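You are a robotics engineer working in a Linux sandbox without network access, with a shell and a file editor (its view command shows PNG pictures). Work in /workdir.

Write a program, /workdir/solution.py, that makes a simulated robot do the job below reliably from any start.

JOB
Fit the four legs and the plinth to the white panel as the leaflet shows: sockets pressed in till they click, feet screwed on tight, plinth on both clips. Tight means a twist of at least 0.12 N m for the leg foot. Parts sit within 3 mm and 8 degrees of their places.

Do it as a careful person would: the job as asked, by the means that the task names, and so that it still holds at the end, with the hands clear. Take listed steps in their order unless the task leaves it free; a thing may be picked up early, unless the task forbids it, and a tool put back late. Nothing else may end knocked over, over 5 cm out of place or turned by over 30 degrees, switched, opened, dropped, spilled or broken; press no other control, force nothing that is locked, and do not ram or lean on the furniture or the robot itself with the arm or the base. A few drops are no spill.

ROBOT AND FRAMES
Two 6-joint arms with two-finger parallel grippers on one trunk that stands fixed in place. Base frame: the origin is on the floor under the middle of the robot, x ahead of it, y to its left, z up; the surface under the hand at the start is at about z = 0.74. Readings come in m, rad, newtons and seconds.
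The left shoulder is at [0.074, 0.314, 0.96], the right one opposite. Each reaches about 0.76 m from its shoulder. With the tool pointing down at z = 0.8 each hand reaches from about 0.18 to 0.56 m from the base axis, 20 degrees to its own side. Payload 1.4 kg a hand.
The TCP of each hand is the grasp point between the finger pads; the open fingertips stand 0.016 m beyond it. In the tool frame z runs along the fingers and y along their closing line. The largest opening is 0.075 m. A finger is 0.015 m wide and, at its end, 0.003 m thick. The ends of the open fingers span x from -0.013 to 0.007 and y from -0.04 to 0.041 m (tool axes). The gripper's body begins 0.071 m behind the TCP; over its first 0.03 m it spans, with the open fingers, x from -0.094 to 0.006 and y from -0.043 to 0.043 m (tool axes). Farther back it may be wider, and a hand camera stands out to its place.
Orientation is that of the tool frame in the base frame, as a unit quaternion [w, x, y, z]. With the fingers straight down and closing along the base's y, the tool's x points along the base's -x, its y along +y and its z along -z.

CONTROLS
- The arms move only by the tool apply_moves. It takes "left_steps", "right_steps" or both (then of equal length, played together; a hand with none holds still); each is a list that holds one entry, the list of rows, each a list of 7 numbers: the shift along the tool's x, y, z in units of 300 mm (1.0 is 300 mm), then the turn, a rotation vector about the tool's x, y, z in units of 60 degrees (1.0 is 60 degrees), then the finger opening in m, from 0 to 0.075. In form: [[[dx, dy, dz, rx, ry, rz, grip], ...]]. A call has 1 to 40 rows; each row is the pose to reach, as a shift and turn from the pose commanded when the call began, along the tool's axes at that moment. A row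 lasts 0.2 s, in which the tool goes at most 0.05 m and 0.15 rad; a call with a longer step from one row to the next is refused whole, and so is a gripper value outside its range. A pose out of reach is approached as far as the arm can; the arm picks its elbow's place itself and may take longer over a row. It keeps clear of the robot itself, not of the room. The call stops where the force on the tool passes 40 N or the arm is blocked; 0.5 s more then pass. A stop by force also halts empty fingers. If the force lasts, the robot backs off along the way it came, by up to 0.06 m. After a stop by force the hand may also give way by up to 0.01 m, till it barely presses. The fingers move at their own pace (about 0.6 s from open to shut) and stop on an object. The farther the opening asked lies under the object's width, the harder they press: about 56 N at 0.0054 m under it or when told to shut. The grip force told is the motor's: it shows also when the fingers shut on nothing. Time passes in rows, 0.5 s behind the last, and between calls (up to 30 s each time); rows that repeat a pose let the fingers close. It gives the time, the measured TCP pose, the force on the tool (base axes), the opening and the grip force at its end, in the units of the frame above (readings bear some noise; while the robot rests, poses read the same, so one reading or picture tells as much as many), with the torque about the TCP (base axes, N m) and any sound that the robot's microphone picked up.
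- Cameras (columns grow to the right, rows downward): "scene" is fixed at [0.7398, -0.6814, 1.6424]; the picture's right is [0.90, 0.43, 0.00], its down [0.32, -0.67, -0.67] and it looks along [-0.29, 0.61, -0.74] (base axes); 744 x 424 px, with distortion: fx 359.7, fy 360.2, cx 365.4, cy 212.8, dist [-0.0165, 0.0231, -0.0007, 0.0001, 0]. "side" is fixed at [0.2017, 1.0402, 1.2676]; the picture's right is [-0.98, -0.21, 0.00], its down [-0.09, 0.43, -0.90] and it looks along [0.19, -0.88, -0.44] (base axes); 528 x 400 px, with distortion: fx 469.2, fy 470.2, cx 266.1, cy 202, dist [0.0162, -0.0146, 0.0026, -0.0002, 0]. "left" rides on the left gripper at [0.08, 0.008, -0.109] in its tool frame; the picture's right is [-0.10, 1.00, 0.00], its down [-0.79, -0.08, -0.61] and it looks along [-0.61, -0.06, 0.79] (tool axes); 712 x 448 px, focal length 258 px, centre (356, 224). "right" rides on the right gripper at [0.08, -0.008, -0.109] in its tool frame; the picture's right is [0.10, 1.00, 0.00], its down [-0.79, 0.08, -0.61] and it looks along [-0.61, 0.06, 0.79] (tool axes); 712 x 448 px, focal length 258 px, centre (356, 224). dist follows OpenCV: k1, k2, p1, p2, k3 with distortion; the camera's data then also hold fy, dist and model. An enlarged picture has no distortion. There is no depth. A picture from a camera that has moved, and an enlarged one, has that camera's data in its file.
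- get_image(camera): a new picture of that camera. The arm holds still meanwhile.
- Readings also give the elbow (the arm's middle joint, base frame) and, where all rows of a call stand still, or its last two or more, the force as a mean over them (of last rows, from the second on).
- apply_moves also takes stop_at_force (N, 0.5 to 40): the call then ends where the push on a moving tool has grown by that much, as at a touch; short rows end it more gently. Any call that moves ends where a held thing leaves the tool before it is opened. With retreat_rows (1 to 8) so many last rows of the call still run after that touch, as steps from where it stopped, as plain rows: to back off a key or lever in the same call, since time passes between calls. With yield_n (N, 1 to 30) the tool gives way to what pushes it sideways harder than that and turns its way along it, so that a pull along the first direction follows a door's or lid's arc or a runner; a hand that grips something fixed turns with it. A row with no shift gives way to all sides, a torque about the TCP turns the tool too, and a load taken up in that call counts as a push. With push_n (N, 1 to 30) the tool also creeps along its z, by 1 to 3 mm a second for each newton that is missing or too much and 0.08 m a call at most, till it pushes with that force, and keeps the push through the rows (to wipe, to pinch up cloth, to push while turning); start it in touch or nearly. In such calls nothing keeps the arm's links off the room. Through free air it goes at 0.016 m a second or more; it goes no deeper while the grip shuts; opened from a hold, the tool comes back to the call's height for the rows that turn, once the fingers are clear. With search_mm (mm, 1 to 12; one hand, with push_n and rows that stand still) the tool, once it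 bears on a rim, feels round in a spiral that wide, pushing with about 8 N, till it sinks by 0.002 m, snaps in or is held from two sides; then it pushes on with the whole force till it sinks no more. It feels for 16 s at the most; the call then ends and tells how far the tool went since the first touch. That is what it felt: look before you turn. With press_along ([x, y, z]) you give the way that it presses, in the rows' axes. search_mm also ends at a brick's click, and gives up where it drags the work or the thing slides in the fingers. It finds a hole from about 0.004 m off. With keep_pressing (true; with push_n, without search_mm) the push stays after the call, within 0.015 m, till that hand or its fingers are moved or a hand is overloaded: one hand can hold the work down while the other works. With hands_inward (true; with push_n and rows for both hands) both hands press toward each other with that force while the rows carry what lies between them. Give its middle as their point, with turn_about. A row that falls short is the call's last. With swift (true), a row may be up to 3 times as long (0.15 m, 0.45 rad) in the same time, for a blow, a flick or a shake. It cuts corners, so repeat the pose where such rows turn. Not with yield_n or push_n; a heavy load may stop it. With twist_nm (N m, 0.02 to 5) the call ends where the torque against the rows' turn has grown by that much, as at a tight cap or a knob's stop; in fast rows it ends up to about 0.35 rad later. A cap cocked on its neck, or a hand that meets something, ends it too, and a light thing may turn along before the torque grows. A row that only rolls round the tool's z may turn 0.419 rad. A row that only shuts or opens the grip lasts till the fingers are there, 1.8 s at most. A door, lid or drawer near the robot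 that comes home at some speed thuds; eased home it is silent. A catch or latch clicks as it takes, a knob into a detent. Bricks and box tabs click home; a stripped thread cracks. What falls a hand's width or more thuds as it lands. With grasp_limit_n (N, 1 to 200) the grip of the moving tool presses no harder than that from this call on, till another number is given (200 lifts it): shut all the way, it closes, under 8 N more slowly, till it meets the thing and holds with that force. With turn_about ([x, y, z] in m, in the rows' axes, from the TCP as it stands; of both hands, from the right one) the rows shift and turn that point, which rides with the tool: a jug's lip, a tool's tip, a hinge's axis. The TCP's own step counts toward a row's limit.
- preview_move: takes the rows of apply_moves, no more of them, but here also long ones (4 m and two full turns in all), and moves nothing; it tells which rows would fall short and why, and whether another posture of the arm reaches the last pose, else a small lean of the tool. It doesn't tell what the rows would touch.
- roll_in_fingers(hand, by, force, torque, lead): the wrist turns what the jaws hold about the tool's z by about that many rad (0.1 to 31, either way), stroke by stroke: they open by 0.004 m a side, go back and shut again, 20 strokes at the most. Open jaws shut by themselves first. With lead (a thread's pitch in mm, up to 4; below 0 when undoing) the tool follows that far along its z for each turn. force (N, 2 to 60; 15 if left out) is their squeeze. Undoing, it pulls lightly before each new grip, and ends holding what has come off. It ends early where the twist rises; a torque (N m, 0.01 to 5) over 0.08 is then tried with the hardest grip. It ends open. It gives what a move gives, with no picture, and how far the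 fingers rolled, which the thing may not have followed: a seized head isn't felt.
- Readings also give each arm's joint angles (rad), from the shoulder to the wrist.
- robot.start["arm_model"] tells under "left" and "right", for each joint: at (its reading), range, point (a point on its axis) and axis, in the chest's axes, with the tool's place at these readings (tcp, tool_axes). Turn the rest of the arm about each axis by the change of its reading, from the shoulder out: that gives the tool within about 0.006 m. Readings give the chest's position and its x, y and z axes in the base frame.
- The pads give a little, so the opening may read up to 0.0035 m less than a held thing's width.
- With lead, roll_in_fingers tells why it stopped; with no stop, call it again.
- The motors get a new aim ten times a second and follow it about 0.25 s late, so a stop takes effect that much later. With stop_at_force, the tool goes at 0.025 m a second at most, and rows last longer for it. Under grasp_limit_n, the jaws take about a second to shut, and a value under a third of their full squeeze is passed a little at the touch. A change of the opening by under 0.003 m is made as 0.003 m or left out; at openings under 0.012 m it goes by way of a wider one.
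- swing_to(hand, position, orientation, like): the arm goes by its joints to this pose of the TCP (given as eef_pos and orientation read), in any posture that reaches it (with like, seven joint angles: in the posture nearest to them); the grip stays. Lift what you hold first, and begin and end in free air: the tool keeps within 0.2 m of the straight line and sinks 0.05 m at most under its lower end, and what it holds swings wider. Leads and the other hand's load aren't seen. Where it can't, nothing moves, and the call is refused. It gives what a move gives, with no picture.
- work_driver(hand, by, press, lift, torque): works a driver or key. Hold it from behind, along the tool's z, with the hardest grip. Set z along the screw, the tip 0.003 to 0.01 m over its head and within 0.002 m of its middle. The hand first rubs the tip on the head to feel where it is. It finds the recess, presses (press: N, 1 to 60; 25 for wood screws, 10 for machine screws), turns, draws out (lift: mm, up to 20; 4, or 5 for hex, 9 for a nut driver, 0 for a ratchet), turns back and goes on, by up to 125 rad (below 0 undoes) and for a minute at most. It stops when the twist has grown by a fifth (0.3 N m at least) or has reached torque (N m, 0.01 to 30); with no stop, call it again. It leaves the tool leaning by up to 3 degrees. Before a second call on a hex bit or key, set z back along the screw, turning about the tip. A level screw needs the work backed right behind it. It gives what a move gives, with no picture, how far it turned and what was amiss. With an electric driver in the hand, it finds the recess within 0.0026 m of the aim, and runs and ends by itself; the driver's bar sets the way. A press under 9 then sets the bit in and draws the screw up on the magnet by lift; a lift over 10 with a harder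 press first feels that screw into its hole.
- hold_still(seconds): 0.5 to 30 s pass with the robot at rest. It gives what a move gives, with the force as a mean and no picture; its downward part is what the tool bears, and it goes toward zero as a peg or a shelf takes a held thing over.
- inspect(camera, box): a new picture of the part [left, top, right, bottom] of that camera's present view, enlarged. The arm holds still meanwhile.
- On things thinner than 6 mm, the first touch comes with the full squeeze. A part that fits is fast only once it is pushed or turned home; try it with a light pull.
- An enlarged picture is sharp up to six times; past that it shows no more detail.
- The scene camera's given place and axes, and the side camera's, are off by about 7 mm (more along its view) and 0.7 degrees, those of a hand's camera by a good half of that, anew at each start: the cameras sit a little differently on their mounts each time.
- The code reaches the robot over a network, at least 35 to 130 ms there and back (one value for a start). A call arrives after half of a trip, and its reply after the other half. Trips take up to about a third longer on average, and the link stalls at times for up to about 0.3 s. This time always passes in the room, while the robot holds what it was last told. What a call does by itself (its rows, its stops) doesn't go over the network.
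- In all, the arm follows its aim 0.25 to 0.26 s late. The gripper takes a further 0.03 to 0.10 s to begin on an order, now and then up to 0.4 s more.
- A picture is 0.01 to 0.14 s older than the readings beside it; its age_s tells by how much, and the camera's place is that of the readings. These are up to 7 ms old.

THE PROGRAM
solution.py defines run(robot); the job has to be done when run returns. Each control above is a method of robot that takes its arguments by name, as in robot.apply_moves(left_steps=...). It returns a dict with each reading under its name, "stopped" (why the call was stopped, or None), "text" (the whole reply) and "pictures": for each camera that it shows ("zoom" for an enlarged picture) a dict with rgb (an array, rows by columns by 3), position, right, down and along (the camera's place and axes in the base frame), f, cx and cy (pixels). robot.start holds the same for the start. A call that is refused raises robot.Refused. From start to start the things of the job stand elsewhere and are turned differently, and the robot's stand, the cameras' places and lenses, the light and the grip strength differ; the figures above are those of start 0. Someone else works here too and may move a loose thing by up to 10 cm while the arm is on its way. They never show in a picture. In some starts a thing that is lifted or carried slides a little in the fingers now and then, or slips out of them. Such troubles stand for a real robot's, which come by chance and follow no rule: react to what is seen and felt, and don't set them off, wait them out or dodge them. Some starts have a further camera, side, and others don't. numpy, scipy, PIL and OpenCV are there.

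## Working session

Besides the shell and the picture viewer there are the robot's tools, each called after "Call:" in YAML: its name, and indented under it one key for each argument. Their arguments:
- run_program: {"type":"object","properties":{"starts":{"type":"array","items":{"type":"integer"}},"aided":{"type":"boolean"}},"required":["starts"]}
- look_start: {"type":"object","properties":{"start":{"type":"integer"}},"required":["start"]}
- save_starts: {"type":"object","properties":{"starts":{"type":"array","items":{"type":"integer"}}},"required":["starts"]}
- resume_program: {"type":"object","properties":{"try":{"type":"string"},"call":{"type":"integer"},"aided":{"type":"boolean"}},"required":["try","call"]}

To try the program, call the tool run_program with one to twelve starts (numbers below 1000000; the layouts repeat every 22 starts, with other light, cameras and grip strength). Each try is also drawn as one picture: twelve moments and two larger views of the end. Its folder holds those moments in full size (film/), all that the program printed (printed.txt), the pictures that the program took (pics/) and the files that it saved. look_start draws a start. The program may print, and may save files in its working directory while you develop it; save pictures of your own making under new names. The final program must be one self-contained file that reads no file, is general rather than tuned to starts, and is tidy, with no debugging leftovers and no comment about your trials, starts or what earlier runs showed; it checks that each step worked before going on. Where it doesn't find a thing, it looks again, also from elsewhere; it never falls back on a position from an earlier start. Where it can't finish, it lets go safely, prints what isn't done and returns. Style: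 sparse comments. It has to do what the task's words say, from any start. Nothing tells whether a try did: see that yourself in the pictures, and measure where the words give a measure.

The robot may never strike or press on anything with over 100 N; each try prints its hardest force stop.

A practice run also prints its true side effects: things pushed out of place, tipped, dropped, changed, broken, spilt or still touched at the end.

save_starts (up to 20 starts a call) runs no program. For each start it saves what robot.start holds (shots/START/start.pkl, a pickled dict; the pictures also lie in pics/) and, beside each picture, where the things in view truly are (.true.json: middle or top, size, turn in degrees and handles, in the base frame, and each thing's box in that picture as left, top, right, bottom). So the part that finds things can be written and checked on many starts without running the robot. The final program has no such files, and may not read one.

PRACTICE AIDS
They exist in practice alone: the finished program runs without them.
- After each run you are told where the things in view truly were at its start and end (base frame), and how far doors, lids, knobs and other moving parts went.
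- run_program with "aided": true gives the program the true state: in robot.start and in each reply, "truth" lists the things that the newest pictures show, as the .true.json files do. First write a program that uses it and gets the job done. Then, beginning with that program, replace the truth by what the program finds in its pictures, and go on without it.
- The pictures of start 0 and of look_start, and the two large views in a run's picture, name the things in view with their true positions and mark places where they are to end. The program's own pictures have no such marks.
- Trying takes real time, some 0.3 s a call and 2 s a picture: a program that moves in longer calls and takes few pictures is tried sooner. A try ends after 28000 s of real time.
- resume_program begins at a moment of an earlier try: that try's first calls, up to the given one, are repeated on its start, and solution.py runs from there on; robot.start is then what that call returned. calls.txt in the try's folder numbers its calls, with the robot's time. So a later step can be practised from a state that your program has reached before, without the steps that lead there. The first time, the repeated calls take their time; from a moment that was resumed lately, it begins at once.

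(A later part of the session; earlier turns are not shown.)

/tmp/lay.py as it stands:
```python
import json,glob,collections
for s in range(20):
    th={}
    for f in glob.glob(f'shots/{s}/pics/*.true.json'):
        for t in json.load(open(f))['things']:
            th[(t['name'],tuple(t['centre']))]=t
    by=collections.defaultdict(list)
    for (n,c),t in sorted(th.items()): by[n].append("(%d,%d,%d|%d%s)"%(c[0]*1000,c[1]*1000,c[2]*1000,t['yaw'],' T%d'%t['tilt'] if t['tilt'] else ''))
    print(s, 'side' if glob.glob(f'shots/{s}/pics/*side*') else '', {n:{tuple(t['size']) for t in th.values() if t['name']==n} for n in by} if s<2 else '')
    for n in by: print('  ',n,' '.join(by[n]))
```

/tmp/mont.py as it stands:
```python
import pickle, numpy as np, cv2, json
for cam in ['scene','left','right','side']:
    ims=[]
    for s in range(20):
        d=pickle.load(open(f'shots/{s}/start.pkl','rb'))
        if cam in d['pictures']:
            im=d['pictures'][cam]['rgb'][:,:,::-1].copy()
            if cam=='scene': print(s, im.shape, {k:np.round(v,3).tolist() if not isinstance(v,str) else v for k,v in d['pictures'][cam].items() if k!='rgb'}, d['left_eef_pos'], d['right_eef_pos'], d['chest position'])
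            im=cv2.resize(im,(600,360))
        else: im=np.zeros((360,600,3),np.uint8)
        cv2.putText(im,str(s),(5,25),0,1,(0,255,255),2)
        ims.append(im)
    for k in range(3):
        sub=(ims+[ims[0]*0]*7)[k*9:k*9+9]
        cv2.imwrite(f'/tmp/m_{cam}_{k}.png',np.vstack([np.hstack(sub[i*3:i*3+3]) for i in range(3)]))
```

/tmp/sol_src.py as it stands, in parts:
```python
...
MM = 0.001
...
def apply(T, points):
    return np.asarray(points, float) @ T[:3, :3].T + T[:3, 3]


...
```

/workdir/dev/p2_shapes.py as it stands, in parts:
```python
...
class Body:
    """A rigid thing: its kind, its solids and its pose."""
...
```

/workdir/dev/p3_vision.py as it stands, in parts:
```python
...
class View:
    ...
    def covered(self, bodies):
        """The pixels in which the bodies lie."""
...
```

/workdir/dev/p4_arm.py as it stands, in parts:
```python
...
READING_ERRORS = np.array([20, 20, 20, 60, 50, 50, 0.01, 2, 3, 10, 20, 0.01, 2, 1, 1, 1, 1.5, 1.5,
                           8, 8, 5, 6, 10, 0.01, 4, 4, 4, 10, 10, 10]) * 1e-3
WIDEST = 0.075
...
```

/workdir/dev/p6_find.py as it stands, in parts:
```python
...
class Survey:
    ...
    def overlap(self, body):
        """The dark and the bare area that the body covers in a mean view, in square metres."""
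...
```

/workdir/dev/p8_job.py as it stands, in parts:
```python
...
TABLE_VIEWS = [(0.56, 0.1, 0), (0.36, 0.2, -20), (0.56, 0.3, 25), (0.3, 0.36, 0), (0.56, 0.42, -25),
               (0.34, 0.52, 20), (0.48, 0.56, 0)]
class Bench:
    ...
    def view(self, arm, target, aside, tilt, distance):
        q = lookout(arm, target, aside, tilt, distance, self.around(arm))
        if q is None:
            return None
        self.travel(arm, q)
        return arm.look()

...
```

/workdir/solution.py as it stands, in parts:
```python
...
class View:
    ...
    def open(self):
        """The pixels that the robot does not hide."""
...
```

```bash
cd /workdir/dev; cat p5_room.py p6_find.py p8_job.py
```

```text
# ---------------------------------------------------------------- keeping clear

FIXTURES = [Body("robot", pose(), [box((-100, 145), (-410, 410), (700, 895))] + [
                Round(880, 1030, 62, BLACK, at=(60, y)) for y in (300, -300)]),
            Body("leaflet", pose(), [Block([(x, y, z) for y in (-900, 900) for x, z in
                                            ((745, 740), (860, 990), (950, 1500), (1100, 740))], WHITE)])]
UNSEEN = Body("unseen", pose(), [box((200, 800), (-750, 750), (740, 900))])
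HAND_POINTS = np.vstack([solid.skin(14 * MM) for solid in HOUSING + CAMERA_ARM])


def arm_cloud(arm, q, width):
    """Points and their radii that cover the hand and the links behind it, for joint angles q (n, 6)."""
    T = arm.truly(q)
    _, places, axes = chain(arm.base + arm.errors[18:21], q + arm.errors[:6])
    tips = np.vstack([solid.skin(8 * MM) for solid in fingers(width)[::2]])
    hand = np.vstack([tips, HAND_POINTS]) @ T[:, :3, :3].transpose(0, 2, 1) + T[:, None, :3, 3]
    motor = places[:, 4] + 0.045 * axes[:, 4]
    links = [places[:, 4], motor, (motor + places[:, 3]) / 2]
    links += [places[:, 3] + t * (places[:, 2] - places[:, 3]) for t in (0, 0.15, 0.3, 0.5, 0.75, 1)]
    radii = np.r_[np.zeros(hand.shape[1]), np.full(len(links), 0.042)]
    return np.concatenate([hand, np.stack(links, 1)], 1), radii


def clearance(points, radii, bodies, enough=0.04):
    """For each set of points (n, m, 3), the least distance to the table and the bodies."""
    radii = np.broadcast_to(radii, points.shape[:2])
    least = np.minimum(points[..., 2] - TABLE - radii, enough)
    for body in bodies:
        corners = apply(body.T, body.points)
        spare = (radii + enough)[..., None]
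        near = ((points > corners.min(0) - spare) & (points < corners.max(0) + spare)).all(-1)
        if near.any():
            least[near] = np.minimum(least[near], body.distance(points[near]) - radii[near])
    return least.min(1)


def carried(arm, q, part, hold):
    T = arm.truly(q) @ hold
    return part.points @ T[:, :3, :3].transpose(0, 2, 1) + T[:, None, :3, 3]


def as_obstacle(arm):
    points, radii = arm_cloud(arm, arm.q[None], arm.width)
    balls = [Body("arm", pose(p), [Round(-40, 40, 42, BLACK)]) for p in points[0][radii > 0]]
    return balls + [Body("arm", arm.T, fingers(arm.width) + HOUSING + CAMERA_ARM)]


def route(arm, goal, bodies, start=None):
    """A way to the joint angles that keeps clear of the bodies, rising from the shoulder where need be."""
    start = arm.q if start is None else start

    def room(q):
        free = clearance(*arm_cloud(arm, q, arm.width), bodies)
        if arm.held:
            free = np.minimum(free, clearance(carried(arm, q, arm.held, arm.hold), 0.0, bodies))
        return free

    def raised(q, by):
        return np.maximum(q - by * np.array([0, 1, -0.25 * (by > 0.5), 0, 0, 0]), np.minimum(LOW, q))

    ends = np.array([start, goal])
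    tight, spots = room(ends), arm.truly(ends)[:, :3, 3]
    best = -np.inf, None
    for up, down in sorted(itertools.product((0, 0.12, 0.25, 0.45, 0.7), repeat=2), key=sum):
        path = [start, raised(start, up), raised(goal, down), goal]
        q = np.vstack([np.linspace(a, b, int(abs(b - a).max() / 0.05) + 2) for a, b in zip(path, path[1:])])
        away = norm(arm.truly(q)[:, None, :3, 3] - spots)
        wanted = np.minimum(0.03, (np.minimum(tight, 0.03) - 0.003 + 0.15 * away).min(1))
        spare = (room(q) - wanted).min()
        if spare > best[0]:
            best = spare, path[1:]
        if spare >= 0:
            break
    if best[0] < -0.015:
        raise Trouble(f"the {arm.side} arm finds no free way")
    return best[1]


def viewpoint(arm, target, heading, tilt, distance, aside=0.0):
    """Joint angles from which the camera sees the target, clear of the fingers."""
    R = pointing(heading, tilt)
    ray = arm.mount[:3, :3] @ unit(np.array([aside, -0.42, 1]))
    return arm.joints(pose(target - R @ (arm.mount[:3, 3] + ray * distance), R))


def bearing(arm, point):
    return np.arctan2(point[1] - arm.base[1], point[0] - arm.base[0])


def lookout(arm, target, aside, tilt, distance, bodies):
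    """The viewpoint nearest to the one asked for that the arm can take with room to spare."""
    for more, farther in sorted(itertools.product(range(0, 45, 5), (0, 0.03, 0.06, 0.1)),
                                key=lambda change: change[0] + 400 * change[1]):
        q = viewpoint(arm, target, bearing(arm, target) + aside * DEG, (tilt + more) * DEG, distance + farther)
        if slack(q) > 0.06 and clearance(*arm_cloud(arm, q[None], arm.width), bodies)[0] > 0.025:
            return q
    return None


# ---------------------------------------------------------------- finding things

PANEL_TOP = TABLE + 0.018


def square_grid(x, y):
    return np.stack(np.meshgrid(x, y, [0.0], indexing="ij"), -1)[:, :, 0]


def table_grid(pitch):
    return square_grid(np.arange(0.13, 0.82, pitch), np.arange(-0.78, 0.78, pitch))


def best_match(grid, layers, shapes, half, yaws):
    """Scores and yaws of the best match at each grid point; shapes(x, y) gives one kernel for each layer."""
    pitch = grid[1, 0, 0] - grid[0, 0, 0]
    u = square_grid(*[np.arange(-int(half / pitch), int(half / pitch) + 1) * pitch] * 2)
    scores = np.array([sum(cv2.filter2D(layer.astype(np.float32), -1, kernel * 1.0, borderType=cv2.BORDER_CONSTANT)
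                           for layer, kernel in zip(layers, shapes(*np.moveaxis(u @ turn(Z * yaw), -1, 0)[:2])))
                       for yaw in yaws])
    return scores.max(0), np.asarray(yaws)[scores.argmax(0)]


def peaks(score, least, apart, most):
    tops = np.argwhere((score == ndimage.maximum_filter(score, 2 * apart + 1)) & (score > least))
    return sorted(map(tuple, tops), key=lambda at: -score[at])[:most]


def share(mask):
    return mask / mask.sum()


def spot_panel(view):
    """The panel's rough pose: a white rectangle with a blue stripe."""
    grid = table_grid(0.005) + Z * PANEL_TOP
    rgb, ok = view.from_above(view.rgb, grid).astype(float), view.from_above(view.uncovered(), grid) > 0
    white = (rgb.min(2) > 0.72 * np.percentile(rgb.min(2)[ok], 98)) & ok
    blue = (rgb[..., 2] > 1.25 * rgb[..., 0] + 5) & ok

    def shapes(x, y):
        out = np.maximum(abs(x) - 0.135, abs(y) - 0.15)
        return np.where(out < 0, 1, -1 * (out < 0.04)), 20 * ((abs(x - 0.128) < 0.006) & (abs(y) < 0.15))

    layers = np.where(white, 1.0, -0.5) * ok, cv2.GaussianBlur(blue * 1.0, (0, 0), 3)
    score, yaw = best_match(grid, layers, shapes, 0.24, np.arange(-30, 31, 3) * DEG)
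    at = np.unravel_index(score.argmax(), score.shape)
    return pose(grid[at], turn(Z * yaw[at]))


def sight_panel(arm, view, guess, rough):
    """Adds the panel, as this view shows it, to the arm's sightings."""
    seen = Body("panel", guess)
    reaches = ((30, 25, 18, 12) if rough else ()) + (12, 8, 5, 3, 2, 1.5)
    found, count, information = refine(seen, [view], [25, 25, 25, 5, 5, 5], reaches=reaches, step=7 * MM)
    if found < 0.55 or count < 45:
        return False
    lever = np.eye(6)
    lever[:3, 3:] = np.cross(seen.T[:3, 3] - view.eye, np.eye(3))
    spread = np.linalg.inv(information + np.eye(6)) + lever @ np.diag(np.repeat([4e-4, 8e-4], 3) ** 2) @ lever.T
    arm.sightings.append((view.q, view.way, inv(view.T) @ seen.T, np.linalg.cholesky(np.linalg.inv(spread)).T))
    return True


BARE, DARK, LEAFY = 1, 2, 3


def tones(view):
    """The picture against the bare table's colour: lightness, greyness, and a class for each pixel."""
    grid = square_grid(np.arange(0.27, 0.7, 0.01), np.arange(-0.6, 0.6, 0.01)) + Z * TABLE
    table = np.log(view.from_above(view.rgb * view.uncovered()[..., None], grid).reshape(-1, 3) + 8.0)
    wood = table[(table[:, 0] - table[:, 2] > 0.27) & (table[:, 0] - table[:, 1] < 0.33)]
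    wood = np.median(wood, 0) if len(wood) > 20 else np.log(WOOD * 0.8)
    r, g, b = np.moveaxis(np.log(view.rgb + np.float32(8)) - np.float32(wood), -1, 0)
    kind = np.where((g < -1.0) | (b - r > 0.28) & (g < 0.05), DARK, BARE)
    kind[(g - r > 0.12) & (2 * g - r - b > 0.02) & (g > -1.2)] = LEAFY
    return np.clip(np.stack([128 + 100 * g, 128 + 100 * (b - r), kind * view.uncovered()], -1), 0, 255).astype(np.uint8)


class Survey:
    """What a set of views shows on the table."""

    def __init__(self, views):
        self.views, self.tones = views, [tones(view) for view in views]

    def hide(self, bodies):
        for view, image in zip(self.views, self.tones):
            image[..., 2] *= view.uncovered(bodies)

    def gather(self, grid):
        return np.moveaxis([view.from_above(image, grid) for view, image in zip(self.views, self.tones)], -1, 0)

    def filled(self, grid, kind):
        """In what share of the views the points are of this class."""
        classes = self.gather(grid)[2]
        return (classes == kind).sum(0) / np.maximum((classes > 0).sum(0), 2.3)

    def surface(self, grid):
        """Mean lightness and greyness at the points, from the views in which no part hides them."""
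        light, grey, classes = self.gather(grid)
        bare = classes == BARE
        return [((layer - np.float32(128)) * bare).sum(0) / (bare.sum(0) + 0.3) / 100 for layer in (light, grey)]

    def classes_at(self, points):
        found = []
        for view, image in zip(self.views, self.tones):
            pixels, depth = view.project(points)
            ok = view.inside(pixels) & (depth > 0.03)
            u, v = np.where(ok[:, None], pixels + 0.5, 0).astype(int).T
            found.append(image[v, u, 2] * ok)
        return np.array(found)

    def fitted(self, body, others, doubt, reaches=(8, 5, 3, 1.5)):
        """Fits the body to the views that show it best; gives the share of its edges that were found."""
        shown = (self.classes_at(apply(body.T, body.points[::max(1, len(body.points) // 24)])) > 0).mean(1)
        worth = shown ** 3 / norm(body.middle - [view.eye for view in self.views])
        views = [self.views[i] for i in np.argsort(-worth)[:4] if worth[i] > 0.3]
        near = [other for other in others if norm(other.middle - body.middle) < 0.2 + other.radius]
        found, count, _ = refine(body, views, doubt, near, reaches, step=4 * MM)
        return found if count > 30 and len(views) > 1 else 0.0

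    def blocks(self):
        grid = table_grid(0.004)
        light, grey = self.surface(grid + Z * (TABLE + 0.02))

        def shapes(x, y):
            out = np.maximum(abs(x), abs(y)) - 0.075
            return [share(out < 0) - share((out > 0) & (out < 0.016))]

        warm = np.clip(0.5 * light - grey, 0, 0.25) * (grey < 0.1)
        score, yaw = best_match(grid, [warm], shapes, 0.13, np.arange(-45, 45, 3) * DEG)
        tops = sorted(peaks(score, 0.08, 35, 2), key=lambda at: at[1])
        return [Body(kind, pose(grid[at] + Z * TABLE, turn(Z * yaw[at])))
                for kind, at in zip(("high block", "block"), tops)]

    def plinth(self, others):
        grid = table_grid(0.004)

        def shapes(x, y):
            out = np.maximum(abs(x) - 0.008, abs(y) - 0.15)
            return [share(out < 0) - 0.5 * share((out > 0.004) & (out < 0.025))]

        top = self.filled(grid + Z * (TABLE + 0.151), LEAFY) ** 2
        score, yaw = best_match(grid, [top], shapes, 0.18, np.arange(0, 180, 3) * DEG)
        for at in peaks(score, 0.2, 30, 2):
            sides = []
            for flip in (0, np.pi):
                T = pose(grid[at] + Z * (TABLE + 0.008), turn(Z * (yaw[at] + flip))) @ pose(-8 * MM * X)
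                body = Body("plinth", T)
                found = self.fitted(body, others, [15, 15, 6, 2, 2, 5], (15, 12, 8, 5, 3, 1.5))
                rails = apply(body.T, [(-7 * MM, y * MM, SLOT_HEIGHT * MM) for y in (-110, -90, 90, 110)])
                facing = [(view.eye - body.middle) @ body.T[:3, 0] < -0.1 for view in self.views]
                classes = self.classes_at(rails)[facing]
                sides.append(((classes == DARK).sum() / ((classes > 0).sum() + 4), found, body))
            _, found, body = max(sides, key=lambda side: side[0])
            if found > 0.3:
                return body
        return None

    def clips(self, others):
        grid, candidates = table_grid(0.002), []

        def shapes(x, y):
            r, tab = np.hypot(x, y), (x > 0.02) & (x < 0.035) & (abs(y) < np.where(x > 0.031, 0.009, 0.003))
            return [share((abs(r - 0.0195) < 0.002) | tab) - 0.5 * share((abs(r - 0.0265) < 0.002) & ~tab)
                    - 0.5 * share(abs(r - 0.013) < 0.002)]

        for level in (TABLE, PANEL_TOP + 0.002):
            light, grey = self.surface(grid + Z * (level + CLIP_TOP * MM))
            pale = np.clip(light, -0.3, 0.6) + np.minimum(grey, 0.6 - grey)
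            score, yaw = best_match(grid, [pale], shapes, 0.04, np.arange(0, 360, 12) * DEG)
            candidates += [(score[at], pose(grid[at] + Z * level, turn(Z * yaw[at])))
                           for at in peaks(score, 0.08, 12, 6)]
        fits = []
        for _, T in sorted(candidates, key=lambda c: -c[0])[:8]:
            body = Body("clip", T)
            fits.append((self.fitted(body, others, [5, 5, 3, 3, 3, 12], (4, 3, 2, 1.5)), body))
        return fits

    def dark_parts(self, others):
        pitch = 0.006
        grid, fits = table_grid(pitch), []
        hull = [self.filled(grid + Z * (TABLE + z), DARK) ** 3 for z in np.arange(0.003, 0.165, pitch)]
        hull = np.pad(np.float32(hull), ((0, 4), (16, 16), (16, 16)))
        for kind in ("socket", "tube", "foot"):
            poses = resting_poses(kind)
            scores = np.zeros((len(poses), *grid.shape[:2]), np.float32)
            for T, score in zip(poses, scores):
                for points, sign in zip(inside_and_outside(kind), (1, -1)):
                    cells = np.round(apply(T, points) / pitch - [-16, -16, 0.5]).astype(int)
                    cells = cells[cells[:, 2] >= 0]
                    score += sign / len(cells) * sum(hull[k, i:i + len(score), j:j + score.shape[1]]
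                                                     for i, j, k in cells)
            for at in peaks(scores.max(0), 0.25, 5, 14):
                best = np.argsort(-scores[:, at[0], at[1]])
                leans = np.array([round(lean(poses[k]) / 0.3) for k in best])
                for k in best[np.sort(np.unique(leans, return_index=True)[1])][:3]:
                    body = Body(kind, nudged(poses[k], grid[at] + Z * TABLE))
                    fits.append((self.fitted(body, others, [8, 8, 4, 12, 12, 12]), body))
                    if fits[-1][0] > 0.85:
                        break
        return fits

    def overlap(self, body):
        """The dark and the bare area that the body covers in a mean view, in square metres."""
        areas, seen = np.zeros(4), 0.01
        for view, image in zip(self.views, self.tones):
            pixel, depth = view.project(body.middle)
            if view.inside(pixel) and 0.05 < depth and norm(body.middle - view.eye) < 0.6:
                counts = np.bincount(image[..., 2][view.covered([body]) > 0], minlength=4)
                areas += counts * (depth / view.f) ** 2 * depth / norm(body.middle - view.eye)
                seen += counts[1:].sum() / max(counts.sum(), 1)
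        return areas[DARK] / seen, areas[BARE] / seen

    def parts(self, ground, fixed):
        """The loose parts on the table or the ground bodies, apart from the fixed ones."""
        self.hide(fixed)
        parts, ranked = [], []
        for found, body in self.dark_parts(ground + fixed):
            if found > 0.3:
                dark, bare = self.overlap(body)
                ranked.append((dark - 2.5 * bare, body, dark / (dark + bare + 1e-9) > 0.75))
        ranked += [(found * 1e-6, body, found > 0.5) for found, body in self.clips(ground + fixed)]
        for _, body, likely in sorted(ranked, key=lambda entry: -entry[0]):
            points = apply(body.T, inside_and_outside(body.kind)[0])
            if likely and all((other.distance(points) < 0).mean() < 0.1 for other in fixed + parts):
                body.found = self.fitted(body, ground + fixed + parts, [4, 4, 4, 6, 6, 6], (3, 1.5))
                body.pure = self.overlap(body)
                if body.found > 0.4:
                    parts.append(body)
        return parts


RESTING_LEANS = {"socket": (0, 14, 27, 103, 180), "tube": (0, 90), "foot": (0, 61, 90, 180), "clip": (0,)}


def resting(kind, tilt, heading):
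    """The pose of a part that rests on the plane z = 0, with its middle over the origin."""
    body = Body(kind, pose(R=turn(Z * heading) @ turn(Y * tilt)))
    return nudged(body.T, -np.r_[body.middle[:2], apply(body.T, body.points)[:, 2].min()])


@functools.cache
def resting_poses(kind):
    poses = []
    for tilt in RESTING_LEANS[kind]:
        levels = (0, 0.007, 0.018) if tilt == 0 else (0, 0.018) if tilt > 20 else (0,)
        for level, heading in itertools.product(levels, range(0, 360, 30 if tilt % 180 else 360)):
            poses.append(nudged(resting(kind, tilt * DEG, heading * DEG), Z * level))
    return poses


@functools.cache
def inside_and_outside(kind):
    body = Body(kind, pose())
    points = np.random.default_rng(0).uniform(body.points.min(0) - 0.014, body.points.max(0) + 0.014, (3000, 3))
    distance = body.distance(points)
    return points[distance < -MM][:60], points[(distance > 0.006) & (distance < 0.014)][:80]


# ---------------------------------------------------------------- the job

PANEL_VIEWS = [(0, 18, 0.46), (45, 18, 0.4), (35, 40, 0.4), (0, 45, 0.47), (-35, 40, 0.4), (-50, 18, 0.4),
               (-80, 18, 0.36), (0, 10, 0.34), (80, 18, 0.36)]
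TABLE_VIEWS = [(0.56, 0.1, 0), (0.36, 0.2, -20), (0.56, 0.3, 25), (0.3, 0.36, 0), (0.56, 0.42, -25),
               (0.34, 0.52, 20), (0.48, 0.56, 0)]


class Bench:
    """What is known of the table, and the ways to move over it."""

    def __init__(self, robot):
        self.arms = [Arm(robot, "left"), Arm(robot, "right")]
        self.panel = None
        self.things = [UNSEEN]

    def other(self, arm):
        return self.arms[arm is self.arms[0]]

    def bodies(self, *but):
        return [body for body in self.things if body not in but]

    def around(self, arm, *but):
        return self.bodies(arm.held, *but) + FIXTURES + as_obstacle(self.other(arm))

    def travel(self, arm, q, grip=None):
        arm.follow(route(arm, q, self.around(arm)), 0.7 if arm.held else 1.0, grip)

    def park(self, arm):
        q = np.array([arm.sign * 0.75, -0.45, 0.25, -0.45, 0, 0])
        if abs(arm.q - q).max() > 0.1:
            self.travel(arm, q)

    def view(self, arm, target, aside, tilt, distance):
        q = lookout(arm, target, aside, tilt, distance, self.around(arm))
        if q is None:
            return None
        self.travel(arm, q)
        return arm.look()

    def calibrate(self, arm):
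        views, movable = [], self.panel is None
        for aside, tilt, distance in PANEL_VIEWS * 2:
            target = np.array([0.44, 0, PANEL_TOP]) if self.panel is None else self.panel.T[:3, 3]
            view = self.view(arm, target, aside, tilt, distance)
            if view is None:
                continue
            known = len(arm.sightings)
            if not (known and sight_panel(arm, view, self.panel.T, known < 4)
                    or sight_panel(arm, view, spot_panel(view), True)):
                continue
            if self.panel is None:
                found = view.T @ arm.sightings[0][2]
                self.panel = Body("panel", pose([*found[:2, 3], PANEL_TOP], turn(Z * turn_of(found)[2])))
            arm.calibrate(self.panel, movable)
            views.append(view)
            if len(views) == len(PANEL_VIEWS):
                break
        if len(views) < 5:
            raise Trouble("the panel is not to be seen")
        return views

    def survey(self, arm):
        views = [self.view(arm, np.array([x, arm.sign * y, TABLE]), arm.sign * aside, 10, 0.42)
                 for x, y, aside in TABLE_VIEWS]
        return [view for view in views if view]
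```

```bash
cd /workdir/dev; cat h.py e1.py tools.py x11.py x13.py build.py; ls ../runs
```

```text
import pickle,time,sys,traceback
np.set_printoptions(precision=4,suppress=True,linewidth=190)
LOG=open('log.txt','w')
def log(*a): print(*a,file=LOG,flush=True)
KNOWN=('clock','left_','right_','chest','left joints','right joints')
class Logged:
    def __init__(s,r): s.r=r;s.start=r.start;s.Refused=r.Refused;s.n=0;s.truth=r.start.get('truth')
    def __getattr__(s,name):
        def f(**kw):
            s.n+=1
            try: rep=getattr(s.r,name)(**kw)
            except s.r.Refused as e: log('  #%d'%s.n,name,'REFUSED',e);raise
            if 'truth' in rep: s.truth=rep['truth']
            if 'clock' in rep:
                extra=[l for l in rep['text'].split('\n') if l and not l.startswith(KNOWN) and not l.startswith('truth')]
                opt={k:v for k,v in kw.items() if not k.endswith('_steps') and k not in('position','orientation')}
                if extra or opt: log('  #%d'%s.n,'t%.0f'%rep['clock'],name,opt or '',' | '.join(extra))
            return rep
        return f
class _P(pickle.Pickler):
    def persistent_id(s,o):
        if isinstance(o,Logged): return ('robot',)
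        if isinstance(o,type) and globals().get(o.__name__) is o and o.__name__ in ('Arm','Bench','Job','Body','Round','Block','View','Part','Grasp'): return ('class',o.__name__)
        if o is UNSEEN: return ('class','UNSEEN')
class _U(pickle.Unpickler):
    def persistent_load(s,i): return s.robot if i[0]=='robot' else globals()[i[1]]
def checkpoint(B,robot,tag='',extra=None):
    with open('state_%d.pkl'%robot.n,'wb') as f: _P(f).dump((B,extra))
    log('== checkpoint',robot.n,tag)
def restore(robot,run,n):
    with open('/workdir/runs/%s/state_%d.pkl'%(run,n),'rb') as f:
        u=_U(f);u.robot=robot;robot.n=n;return u.load()
def run(robot):
  try: run2(robot)
  except Trouble: print(open('log.txt').read()[-600:])
def run2(robot):
    B=Bench(Logged(robot));out={}
    B.park(B.arms[1])
    for arm in B.arms:
        t=time.process_time()
        views=B.calibrate(arm);n=len(views)
        views+=B.survey(arm)
        for v in views: v.T=arm.truly(v.q,v.way)@arm.true_mount();v.hidden=arm.own_bodies(arm.truly(v.q,v.way))
        r=[gap(B.panel.T,v.T@s[2]) for v,s in zip(views,arm.sightings)]
        print(arm.side,n,len(views),'res mm',(np.std(r,0)[:3]*1e3).round(1),'deg',np.degrees(np.std(r,0)[3:]).round(2),'cpu %.1f'%(time.process_time()-t),'panel',B.panel.T[:3,3].round(3),round(np.degrees(turn_of(B.panel.T)[2]),1))
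        log(arm.side,(arm.errors*1e3).round(0),arm.lag)
        out[arm.side]=dict(n=n,errors=arm.errors,lag=arm.lag,sightings=arm.sightings,views=[dict(rgb=v.rgb,f=v.f,cx=356,cy=224,T=v.T,tool=arm.truly(v.q,v.way),q=v.q,way=v.way) for v in views])
        B.park(arm)
    out['panel']=B.panel.T
    pickle.dump(out,open('survey.pkl','wb'))
import glob,json,pickle,sys,time
import numpy as np,cv2
src=''.join(open(f).read() for f in sorted(glob.glob('/workdir/dev/p[0-9]*.py')))
exec(compile(src,'sol','exec'))
open('/tmp/sol_src.py','w').write(src)
np.set_printoptions(precision=4,suppress=True,linewidth=170)
def load_view(png):
    j=json.load(open(png[:-4]+'.json'));j['rgb']=np.ascontiguousarray(cv2.imread(png)[:,:,::-1])
    return View(j,pose(j['position'],Rotation.from_matrix(np.array([j['right'],j['down'],j['along']]).T).as_matrix()))
def draw(view,bodies,others=(),scale=1,im=None,gain=1.0,col=(0,255,0)):
    if im is None: im=cv2.resize(np.clip(255*(view.rgb[:,:,::-1]/255.)**(1/gain),0,255).astype('uint8'),None,fx=scale,fy=scale,interpolation=cv2.INTER_CUBIC)
    for b in bodies:
        _,px,_,_=expected_edges(b,view,[o for o in list(bodies)+list(others) if o is not b],1.5*MM,False)
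        for u in px: cv2.circle(im,tuple(np.round(((u+.5)*scale-.5)*16).astype(int)),10,col,-1,cv2.LINE_AA,4)
    return im
def grid(ims,cols,out='/tmp/a.png'):
    h=max(i.shape[0] for i in ims);w=max(i.shape[1] for i in ims)
    ims=[cv2.copyMakeBorder(i,0,h-i.shape[0],0,w-i.shape[1],0) for i in ims]
    while len(ims)%cols: ims.append(ims[0]*0)
    cv2.imwrite(out,np.vstack([np.hstack(ims[i:i+cols]) for i in range(0,len(ims),cols)]))

import os
def load_survey(s,run='017'):
    d=pickle.load(open(f'/workdir/runs/{run}_start{s}/survey.pkl','rb'));V={}
    for side in('left','right'):
        V[side]=[View(v,v['T'],[Body('hand',v['tool'],fingers(.075,1.5)),Body('hand',v['tool'],HOUSING)]) for v in d[side]['views']]
    return d,V
def truth(s):
    th={}
    for f in glob.glob(f'/workdir/shots/{s%22}/pics/*.true.json'):
        for t in json.load(open(f))['things']: th[(t['name'],tuple(t['centre']))]=t
    return list(th.values())
from tools import *
import sys
NAME={'leg tube':'tube','leg socket':'socket','leg foot':'foot','plinth clip':'clip'}
for s in map(int,sys.argv[2:]):
    d,V=load_survey(s,sys.argv[1]);t=time.time();S=Survey(V['left']+V['right']);panel=Body('panel',d['panel'])
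    bl=S.blocks();t1=time.time();pl=S.plinth([panel]);t2=time.time();parts=S.parts([panel]+bl,[pl] if pl else []);t3=time.time()
    tr=truth(s);P=np.array([.41 if d['panel'][0,3]<.43 else .46,round(d['panel'][1,3]/.05)*.05,.758]);W=pose(P)@inv(d['panel'])
    print('start',s,'t %.1f %.1f %.1f'%(t1-t,t2-t1,t3-t2),len(bl),'plinth',pl and ((W@pl.T@pose([.004,0,.0725]))[:3,3].round(3),round(np.degrees(turn_of(pl.T)[2]))),[(x['centre'],x['yaw']) for x in tr if 'board' in x['name']])
    used=set();out=[]
    for b in parts:
        m=apply(W,b.middle);c=[(norm(m-x['centre']),i) for i,x in enumerate(tr) if NAME.get(x['name'])==b.kind];e,i=min(c)
        if e<.02 and i not in used: used.add(i);out.append('%s%.2f/%.2f%s%s'%(b.kind[0],b.found,b.pure[0]/sum(b.pure),((m-tr[i]['centre'])*1e3).round().astype(int).tolist(),'' if abs(np.degrees(lean(b.T))-tr[i]['tilt'])<4 else '!tilt%d/%d'%(np.degrees(lean(b.T)),tr[i]['tilt'])))
        else: out.append('FALSE %s %.2f/%.2f %s t%d'%(b.kind,b.found,b.pure[0]/sum(b.pure),m.round(3),np.degrees(lean(b.T))))
    print('  ',' '.join(out).replace(', ',','));print('   MISSED',[(x['name'],x['centre'],x['tilt']) for i,x in enumerate(tr) if x['name'] in NAME and i not in used])
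from tools import *
class Rb: pass
r=Rb();r.start=pickle.load(open('../shots/2/start.pkl','rb'));a=Arm(r,'right')
g=square_grid(np.arange(.23,.73,.025),np.arange(-.67,-.04,.025))
def vis(q):
    T=a.truly(q);v=View(a.lens,T@a.mount,a.own_bodies(T));m=cv2.erode(v.uncovered(),np.ones((25,25)),borderValue=0)
    ok=np.array([v.from_above(m,g+Z*(TABLE+z)) for z in(.02,.11)])>0
    d=unit(v.eye-(g+Z*(TABLE+.05)));w=np.minimum(1,(.42/norm(v.eye-g-Z*TABLE))**2)
    return ok*w,d
C=[]
for x in np.arange(.24,.7,.06):
  for y in np.arange(.1,.7,.08):
    for asd in(-75,-50,-25,0,25,50,75):
      for dist in(.4,.47):
        q=lookout(a,np.array([x,-y,TABLE]),-asd,10,dist,FIXTURES+[UNSEEN])
        if q is not None: C.append(((round(x,2),round(y,2),asd,dist),)+vis(q))
print(len(C))
def info(w,d): return w[...,None,None]*(np.eye(3)-d[...,:,None]*d[...,None,:])
I=sum(info(*vis(lookout(a,np.array([.435,0,.758]),*p,FIXTURES+[UNSEEN]))) for p in PANEL_VIEWS)*.7
f=lambda I:-(1/(np.linalg.eigvalsh(I)[...,0]+.06)).mean()
for k in range(10):
    c=max(C,key=lambda c:f(I+info(*c[1:])));I=I+info(*c[1:]);print(tuple(map(float,c[0])),round(f(I),2),np.percentile(np.linalg.eigvalsh(I)[...,0],[1,5,50]))
"""python3 dev/build.py [experiment.py]: concatenates the parts into solution.py"""
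import glob,sys
parts=sorted(glob.glob('/workdir/dev/p[0-9]*.py'))
src=''.join(open(f).read() for f in parts)
for extra in sys.argv[1:]: src+='\n\n'+open('/workdir/dev/'+extra).read()
compile(src,'solution.py','exec')
open('/workdir/solution.py','w').write(src);print(len(src.splitlines()),'lines')
002_start0
003_start1
004_start1
005_start1
006_start8
007_start2
008_start2
008_start3
008_start9
009_start2
010_start2
011_start2
012_start2
013_start0
013_start8
014_start0
015_start0
016_start0
017_start0
017_start10
017_start13
017_start14
017_start17
017_start19
017_start3
017_start8
```

View /workdir/start0/pics/000_scene.png

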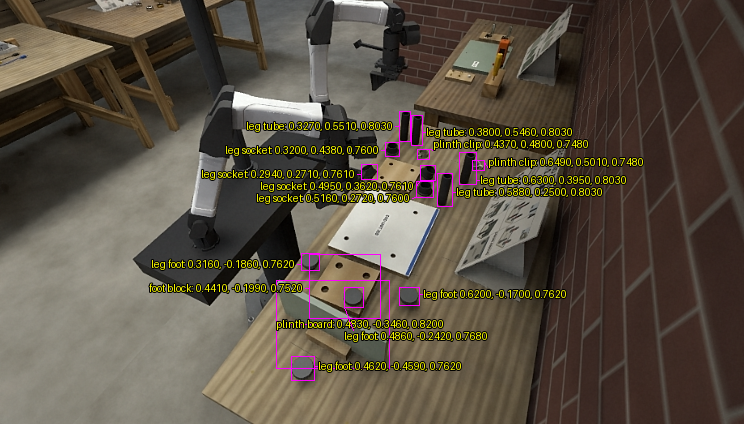

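```bash
cd /workdir/dev; cat lay.py mont.py; sed -i 's/I=sum(info(\*vis(lookout(a,np.array(\[.435,0,.758\]),\*p,FIXTURES+\[UNSEEN\]))) for p in PANEL_VIEWS)\*.7/I=sum(info(*vis(q)) for q in [lookout(a,np.array([.435,0,.758]),*p,FIXTURES+[UNSEEN]) for p in PANEL_VIEWS] if q is not None)*.7/' x13.py; time python3 x13.py
```

```text
import json,glob,numpy as np,cv2
ims=[]
for s in range(20):
    th={}
    for f in glob.glob(f'shots/{s}/pics/*.true.json'):
        for t in json.load(open(f))['things']: th[(t['name'],tuple(t['centre']))]=t
    im=np.full((250,480,3),255,'uint8');S=350
    P=lambda x,y:(int(240-y*S),int(290-x*S))
    for t in th.values():
        x,y,z=t['centre'];n=t['name']
        if n in('leg tube','leg socket','leg foot','plinth clip'):
            c={'leg tube':(0,0,0),'leg socket':(255,0,0),'leg foot':(128,128,128),'plinth clip':(0,160,255)}[n]
            cv2.circle(im,P(x,y),int(t['size'][0]/2*S),c,-1 if not t['tilt'] else 2)
        else:
            a=np.radians(t['yaw']);R=np.array([[np.cos(a),-np.sin(a)],[np.sin(a),np.cos(a)]])
            pts=[P(*(np.array([x,y])+R@[i*t['size'][0]/2,j*t['size'][1]/2])) for i,j in((1,1),(1,-1),(-1,-1),(-1,1))]
            cv2.polylines(im,[np.array(pts)],True,(0,140,0) if 'plinth b' in n else (60,60,160),1)
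    for sy in(1,-1): cv2.circle(im,P(.06,.3*sy),int(.47*S),(200,200,200),1)
    cv2.putText(im,str(s),(5,20),0,.6,(0,0,255),2);cv2.rectangle(im,(0,0),(479,249),(0,0,0))
    ims.append(im)
cv2.imwrite('/tmp/a.png',np.vstack([np.hstack(ims[i:i+4]) for i in range(0,20,4)]))
import sys,cv2,numpy as np
# usage: mont.py cols width [flip] files...
cols=int(sys.argv[1]);w=int(sys.argv[2]);fs=sys.argv[3:];flip=False
if fs[0]=='flip': flip=True;fs=fs[1:]
ims=[]
for f in fs:
    a=cv2.imread(f)
    if flip:a=a[::-1,::-1]
    a=cv2.resize(a,(w,int(w*448/712)),interpolation=cv2.INTER_AREA if a.shape[1]>w else cv2.INTER_CUBIC).copy()
    cv2.putText(a,f.split('/')[-1][:-4],(3,14),0,.45,(0,255,255),1);ims.append(a)
while len(ims)%cols: ims.append(ims[0]*0)
cv2.imwrite('/tmp/a.png',np.vstack([np.hstack(ims[i:i+cols]) for i in range(0,len(ims),cols)]))
452
(0.6, 0.34, -50.0, 0.47) -8.61 [-0.     -0.      0.1899]
(0.6, 0.5, 50.0, 0.47) -5.99 [-0.     -0.      0.4714]
(0.42, 0.66, -50.0, 0.47) -3.01 [-0.      0.      0.5627]
(0.3, 0.26, 0.0, 0.4) -1.86 [-0.      0.1832  0.7596]
(0.54, 0.5, -50.0, 0.47) -1.43 [0.1502 0.2397 0.9142]
(0.6, 0.34, 50.0, 0.47) -1.11 [0.2361 0.3472 1.1303]
(0.6, 0.18, -50.0, 0.47) -0.93 [0.2472 0.4087 1.3766]
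(0.48, 0.66, 50.0, 0.47) -0.76 [0.4316 0.5476 1.5295]
(0.36, 0.1, 50.0, 0.4) -0.69 [0.452  0.5992 1.6881]
(0.66, 0.26, -50.0, 0.4) -0.62 [0.4867 0.7375 1.9266]
real	0m10.886s
user	0m10.960s
sys	0m0.087s
```

```bash
cd /workdir; python3 dev/lay.py
```

```text
(no output)
```

View /tmp/a.png

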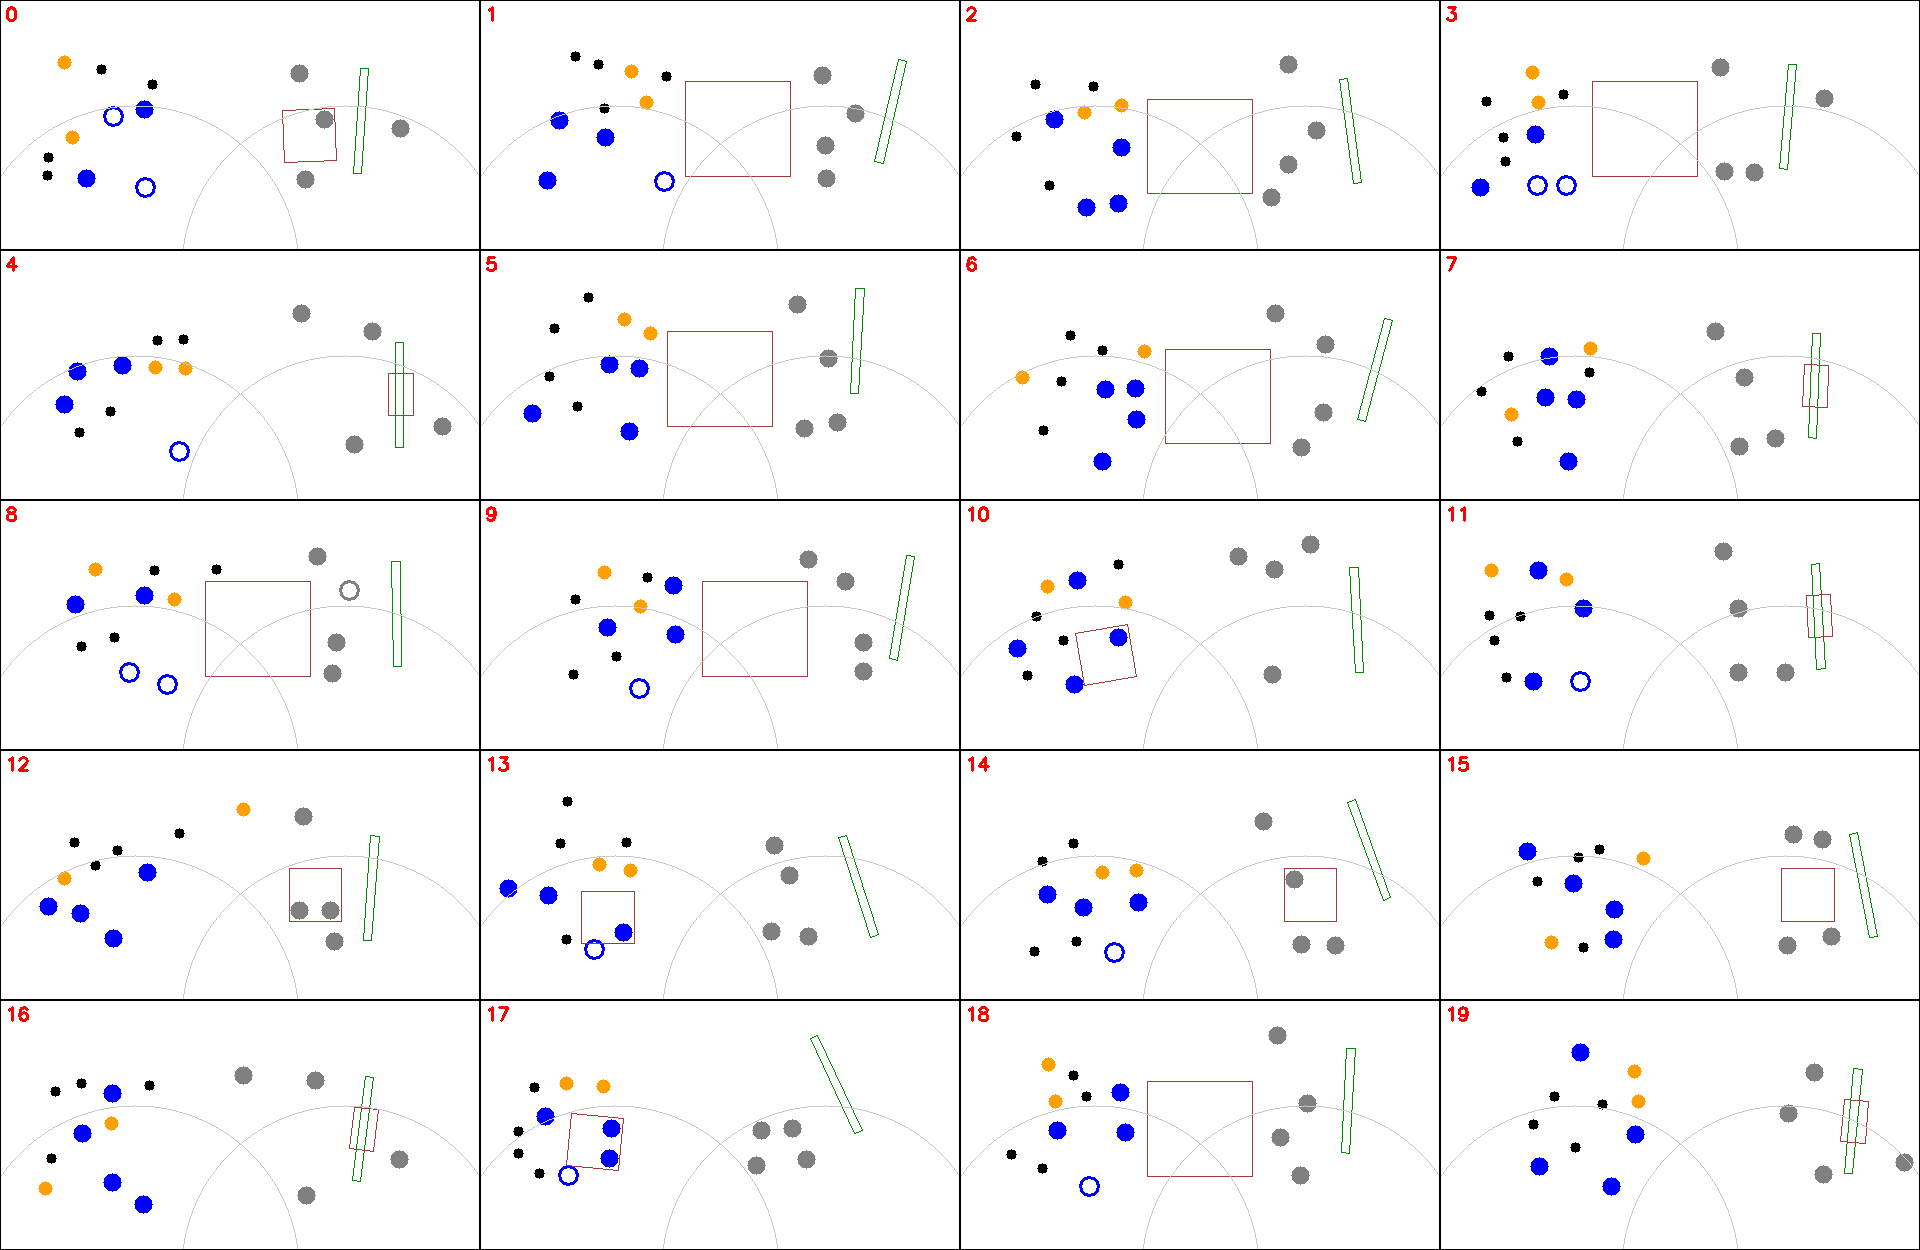

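```bash
cd /workdir/dev; python3 - <<'E'
import re
s=open('p6_find.py').read()
s=s.replace("counts = np.bincount(image[..., 2][view.covered([body]) > 0], minlength=4)","inner = cv2.erode(view.covered([body]), np.ones((3, 3), np.uint8))\n                counts = np.bincount(image[..., 2][inner > 0], minlength=4)")
s=s.replace("ranked.append((dark - 2.5 * bare, body, dark / (dark + bare + 1e-9) > 0.75))","ranked.append(((dark - 4 * bare) * found, body, dark / (dark + bare + 1e-9) > 0.8))")
open('p6_find.py','w').write(s)
s=open('p8_job.py').read()
s=s.replace('''TABLE_VIEWS = [(0.56, 0.1, 0), (0.36, 0.2, -20), (0.56, 0.3, 25), (0.3, 0.36, 0), (0.56, 0.42, -25),
               (0.34, 0.52, 20), (0.48, 0.56, 0)]''','''TABLE_VIEWS = [(0.36, 0.1, 50, 0.4), (0.6, 0.18, -50, 0.47), (0.3, 0.26, 0, 0.4), (0.6, 0.34, 50, 0.47),
               (0.6, 0.34, -50, 0.47), (0.54, 0.5, -50, 0.47), (0.42, 0.66, -50, 0.47), (0.6, 0.5, 50, 0.47),
               (0.48, 0.66, 50, 0.47)]''')
s=s.replace('''arm.sign * aside, 10, 0.42)
                 for x, y, aside in TABLE_VIEWS]''','''arm.sign * aside, 10, distance)
                 for x, y, aside, distance in TABLE_VIEWS]''')
open('p8_job.py','w').write(s)
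s=open('p4_arm.py').read()
s=s.replace("8, 8, 5, 6, 10, 0.01, 4, 4, 4, 10, 10, 10]","12, 12, 5, 6, 10, 0.01, 4, 4, 4, 10, 10, 10]")
open('p4_arm.py','w').write(s)
E
python3 x11.py 017 0 3 8 10 13 14 17 19 | cut -c1-420; python3 build.py h.py e1.py
```

```text
start 0 t 0.6 0.5 6.0 2 plinth (array([ 0.482, -0.346,  0.819]), -94) [([0.483, -0.346, 0.82], 176.0)]
   t0.73/0.95[0,2,1] t0.67/0.96[0,1,1] t0.55/0.95[0,-1,1] t0.66/0.92[-1,2,2] s0.80/0.95[0,0,0] s0.75/0.94[-1,1,0] f0.68/0.94[1,0,-2] s0.65/0.92[-1,0,2] f0.72/0.92[-1,1,0] f0.56/0.94[8,-13,-1]!tilt52/0 s0.56/0.90[-1,0,3] c0.70/0.00[2,1,-2] c0.69/0.00[0,1,-1]
   MISSED [('leg foot', [0.486, -0.242, 0.768], 0)]
start 3 t 0.5 0.5 6.8 2 plinth (array([ 0.493, -0.307,  0.82 ]), -95) [([0.495, -0.309, 0.82], 175.0)]
   t0.73/0.95[0,1,0] t0.70/0.96[0,1,1] t0.72/0.94[-1,2,0] t0.65/0.94[0,0,0] s0.73/0.91[-1,1,1] s0.53/0.95[0,1,0] f0.60/0.93[0,0,0] f0.61/0.94[0,2,1] s0.63/0.95[-1,0,1] f0.60/0.90[9,7,3]!tilt57/0 f0.67/0.90[3,0,-5] FALSE foot 0.42/0.89 [ 0.579 -0.65   0.765] t90 c0.84/0.00[-1,1,1] c0.86/0.05[1,1,-2]
   MISSED [('leg socket', [0.293, 0.571, 0.76], 0)]
start 8 t 0.5 0.6 7.1 2 plinth (array([ 0.503, -0.448,  0.82 ]), -89) [([0.502, -0.448, 0.82], -179.0)]
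   t0.64/0.93[1,0,0] t0.77/0.90[1,2,-2] t0.62/0.89[1,0,0] f0.75/0.93[1,0,0] s0.65/0.93[-1,0,0] s0.65/0.92[0,0,0] s0.60/0.91[-2,1,0] s0.57/0.90[0,1,1] f0.68/0.88[-1,0,0] t0.70/0.83[0,0,0] f0.68/0.80[-1,0,-1] c0.81/0.00[0,-1,0] c0.75/0.00[1,0,-2]
   MISSED [('leg foot', [0.421, -0.275, 0.768], 0)]
start 10 t 0.5 0.5 6.1 2 plinth (array([ 0.485, -0.45 ,  0.819]), -88) [([0.486, -0.448, 0.82], -177.0)]
   t0.68/0.95[0,1,0] t0.64/0.95[0,2,0] t0.65/0.93[0,1,0] s0.74/0.94[0,1,-1] s0.57/0.94[-2,2,0] f0.69/0.91[0,1,-2] f0.66/0.91[0,1,0] f0.70/0.90[1,0,-3] f0.70/0.87[0,0,-3] s0.45/0.88[0,3,-2] s0.58/0.86[0,0,0] c0.84/0.00[0,1,-2] c0.78/0.08[-1,2,-1]
   MISSED [('leg tube', [0.326, 0.492, 0.803], 0)]
start 13 t 0.4 0.5 5.8 2 plinth (array([ 0.439, -0.396,  0.819]), -72) [([0.439, -0.395, 0.82], -162.0)]
   t0.69/0.92[2,0,-1] t0.52/0.91[1,0,5] t0.45/0.91[0,-1,2] s0.61/0.94[0,0,0] f0.61/0.94[0,1,0] s0.52/0.93[2,3,-1] f0.68/0.91[2,0,-4] t0.55/0.88[1,-1,-1] s0.63/0.89[1,1,-1] f0.56/0.92[0,1,0] s0.52/0.89[1,3,0] c0.70/0.00[1,0,0] c0.68/0.00[1,0,2]
   MISSED [('leg foot', [0.471, -0.199, 0.768], 0)]
start 14 t 0.4 0.5 6.0 2 plinth (array([ 0.544, -0.484,  0.819]), -70) [([0.543, -0.483, 0.82], -160.0)]
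   t0.65/0.95[0,-1,1] t0.62/0.93[0,1,4] s0.75/0.97[0,0,0] t0.64/0.91[0,0,4] f0.76/0.95[-1,1,0] s0.66/0.93[1,2,0] f0.81/0.93[0,1,0] s0.67/0.92[0,0,1] s0.71/0.90[1,0,0] t0.73/0.89[1,0,1] f0.69/0.91[0,0,-1] c0.82/0.01[2,-1,-2] c0.62/0.00[0,1,1]!tilt4/0
   MISSED [('leg foot', [0.459, -0.271, 0.768], 0)]
start 17 t 0.6 0.6 6.5 2 plinth (array([ 0.587, -0.331,  0.821]), -63) [([0.587, -0.332, 0.82], -155.0)]
   t0.71/0.97[0,0,6] t0.66/0.97[-1,0,0] t0.60/0.97[0,0,7] s0.82/0.97[0,1,0] s0.79/0.97[1,3,-1] t0.56/0.96[0,1,4] s0.71/0.95[1,1,4] f0.73/0.97[0,0,0] f0.78/0.95[-1,1,0] s0.62/0.94[2,1,2] f0.80/0.85[0,1,-1] f0.73/0.84[-1,0,0] c0.82/0.00[1,0,4] c0.73/0.00[0,1,4]
   MISSED []
start 19 t 0.5 0.5 6.1 2 plinth (array([ 0.484, -0.499,  0.82 ]), -94) [([0.482, -0.495, 0.82], 175.0)]
   t0.54/0.93[-1,0,1] t0.68/0.91[-1,-1,0] f0.68/0.94[1,-2,-1] s0.56/0.94[-2,0,0] t0.51/0.90[-3,-1,4] s0.70/0.90[0,0,0] f0.74/0.90[1,-1,-1] t0.53/0.88[-2,0,2] s0.54/0.91[-3,0,2] s0.56/0.89[-3,-1,1] f0.72/0.80[0,-1,-1] c0.78/0.00[-2,0,0] c0.65/0.07[0,0,0]
   MISSED [('leg foot', [0.364, -0.641, 0.762], 0)]
1167 lines
```

```bash
cd /workdir/dev; python3 - <<'E'
s=open('p6_find.py').read()
s=s.replace('''    def overlap(self, body):
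        """The dark and the bare area that the body covers in a mean view, in square metres."""
''','''    def overlap(self, body, ground):
        """The dark and the bare area that the body covers in a mean view, in square metres."""
        sunk = any(under.distance(apply(body.T, 8 * MM * Z)) < 0 for under in ground)
        body = Body(body.kind, body.T, body.solids[sunk:])
''')
s=s.replace("self.overlap(body)","self.overlap(body, ground)")
open('p6_find.py','w').write(s)
E
python3 build.py h.py e1.py
```

```text
1169 lines
```

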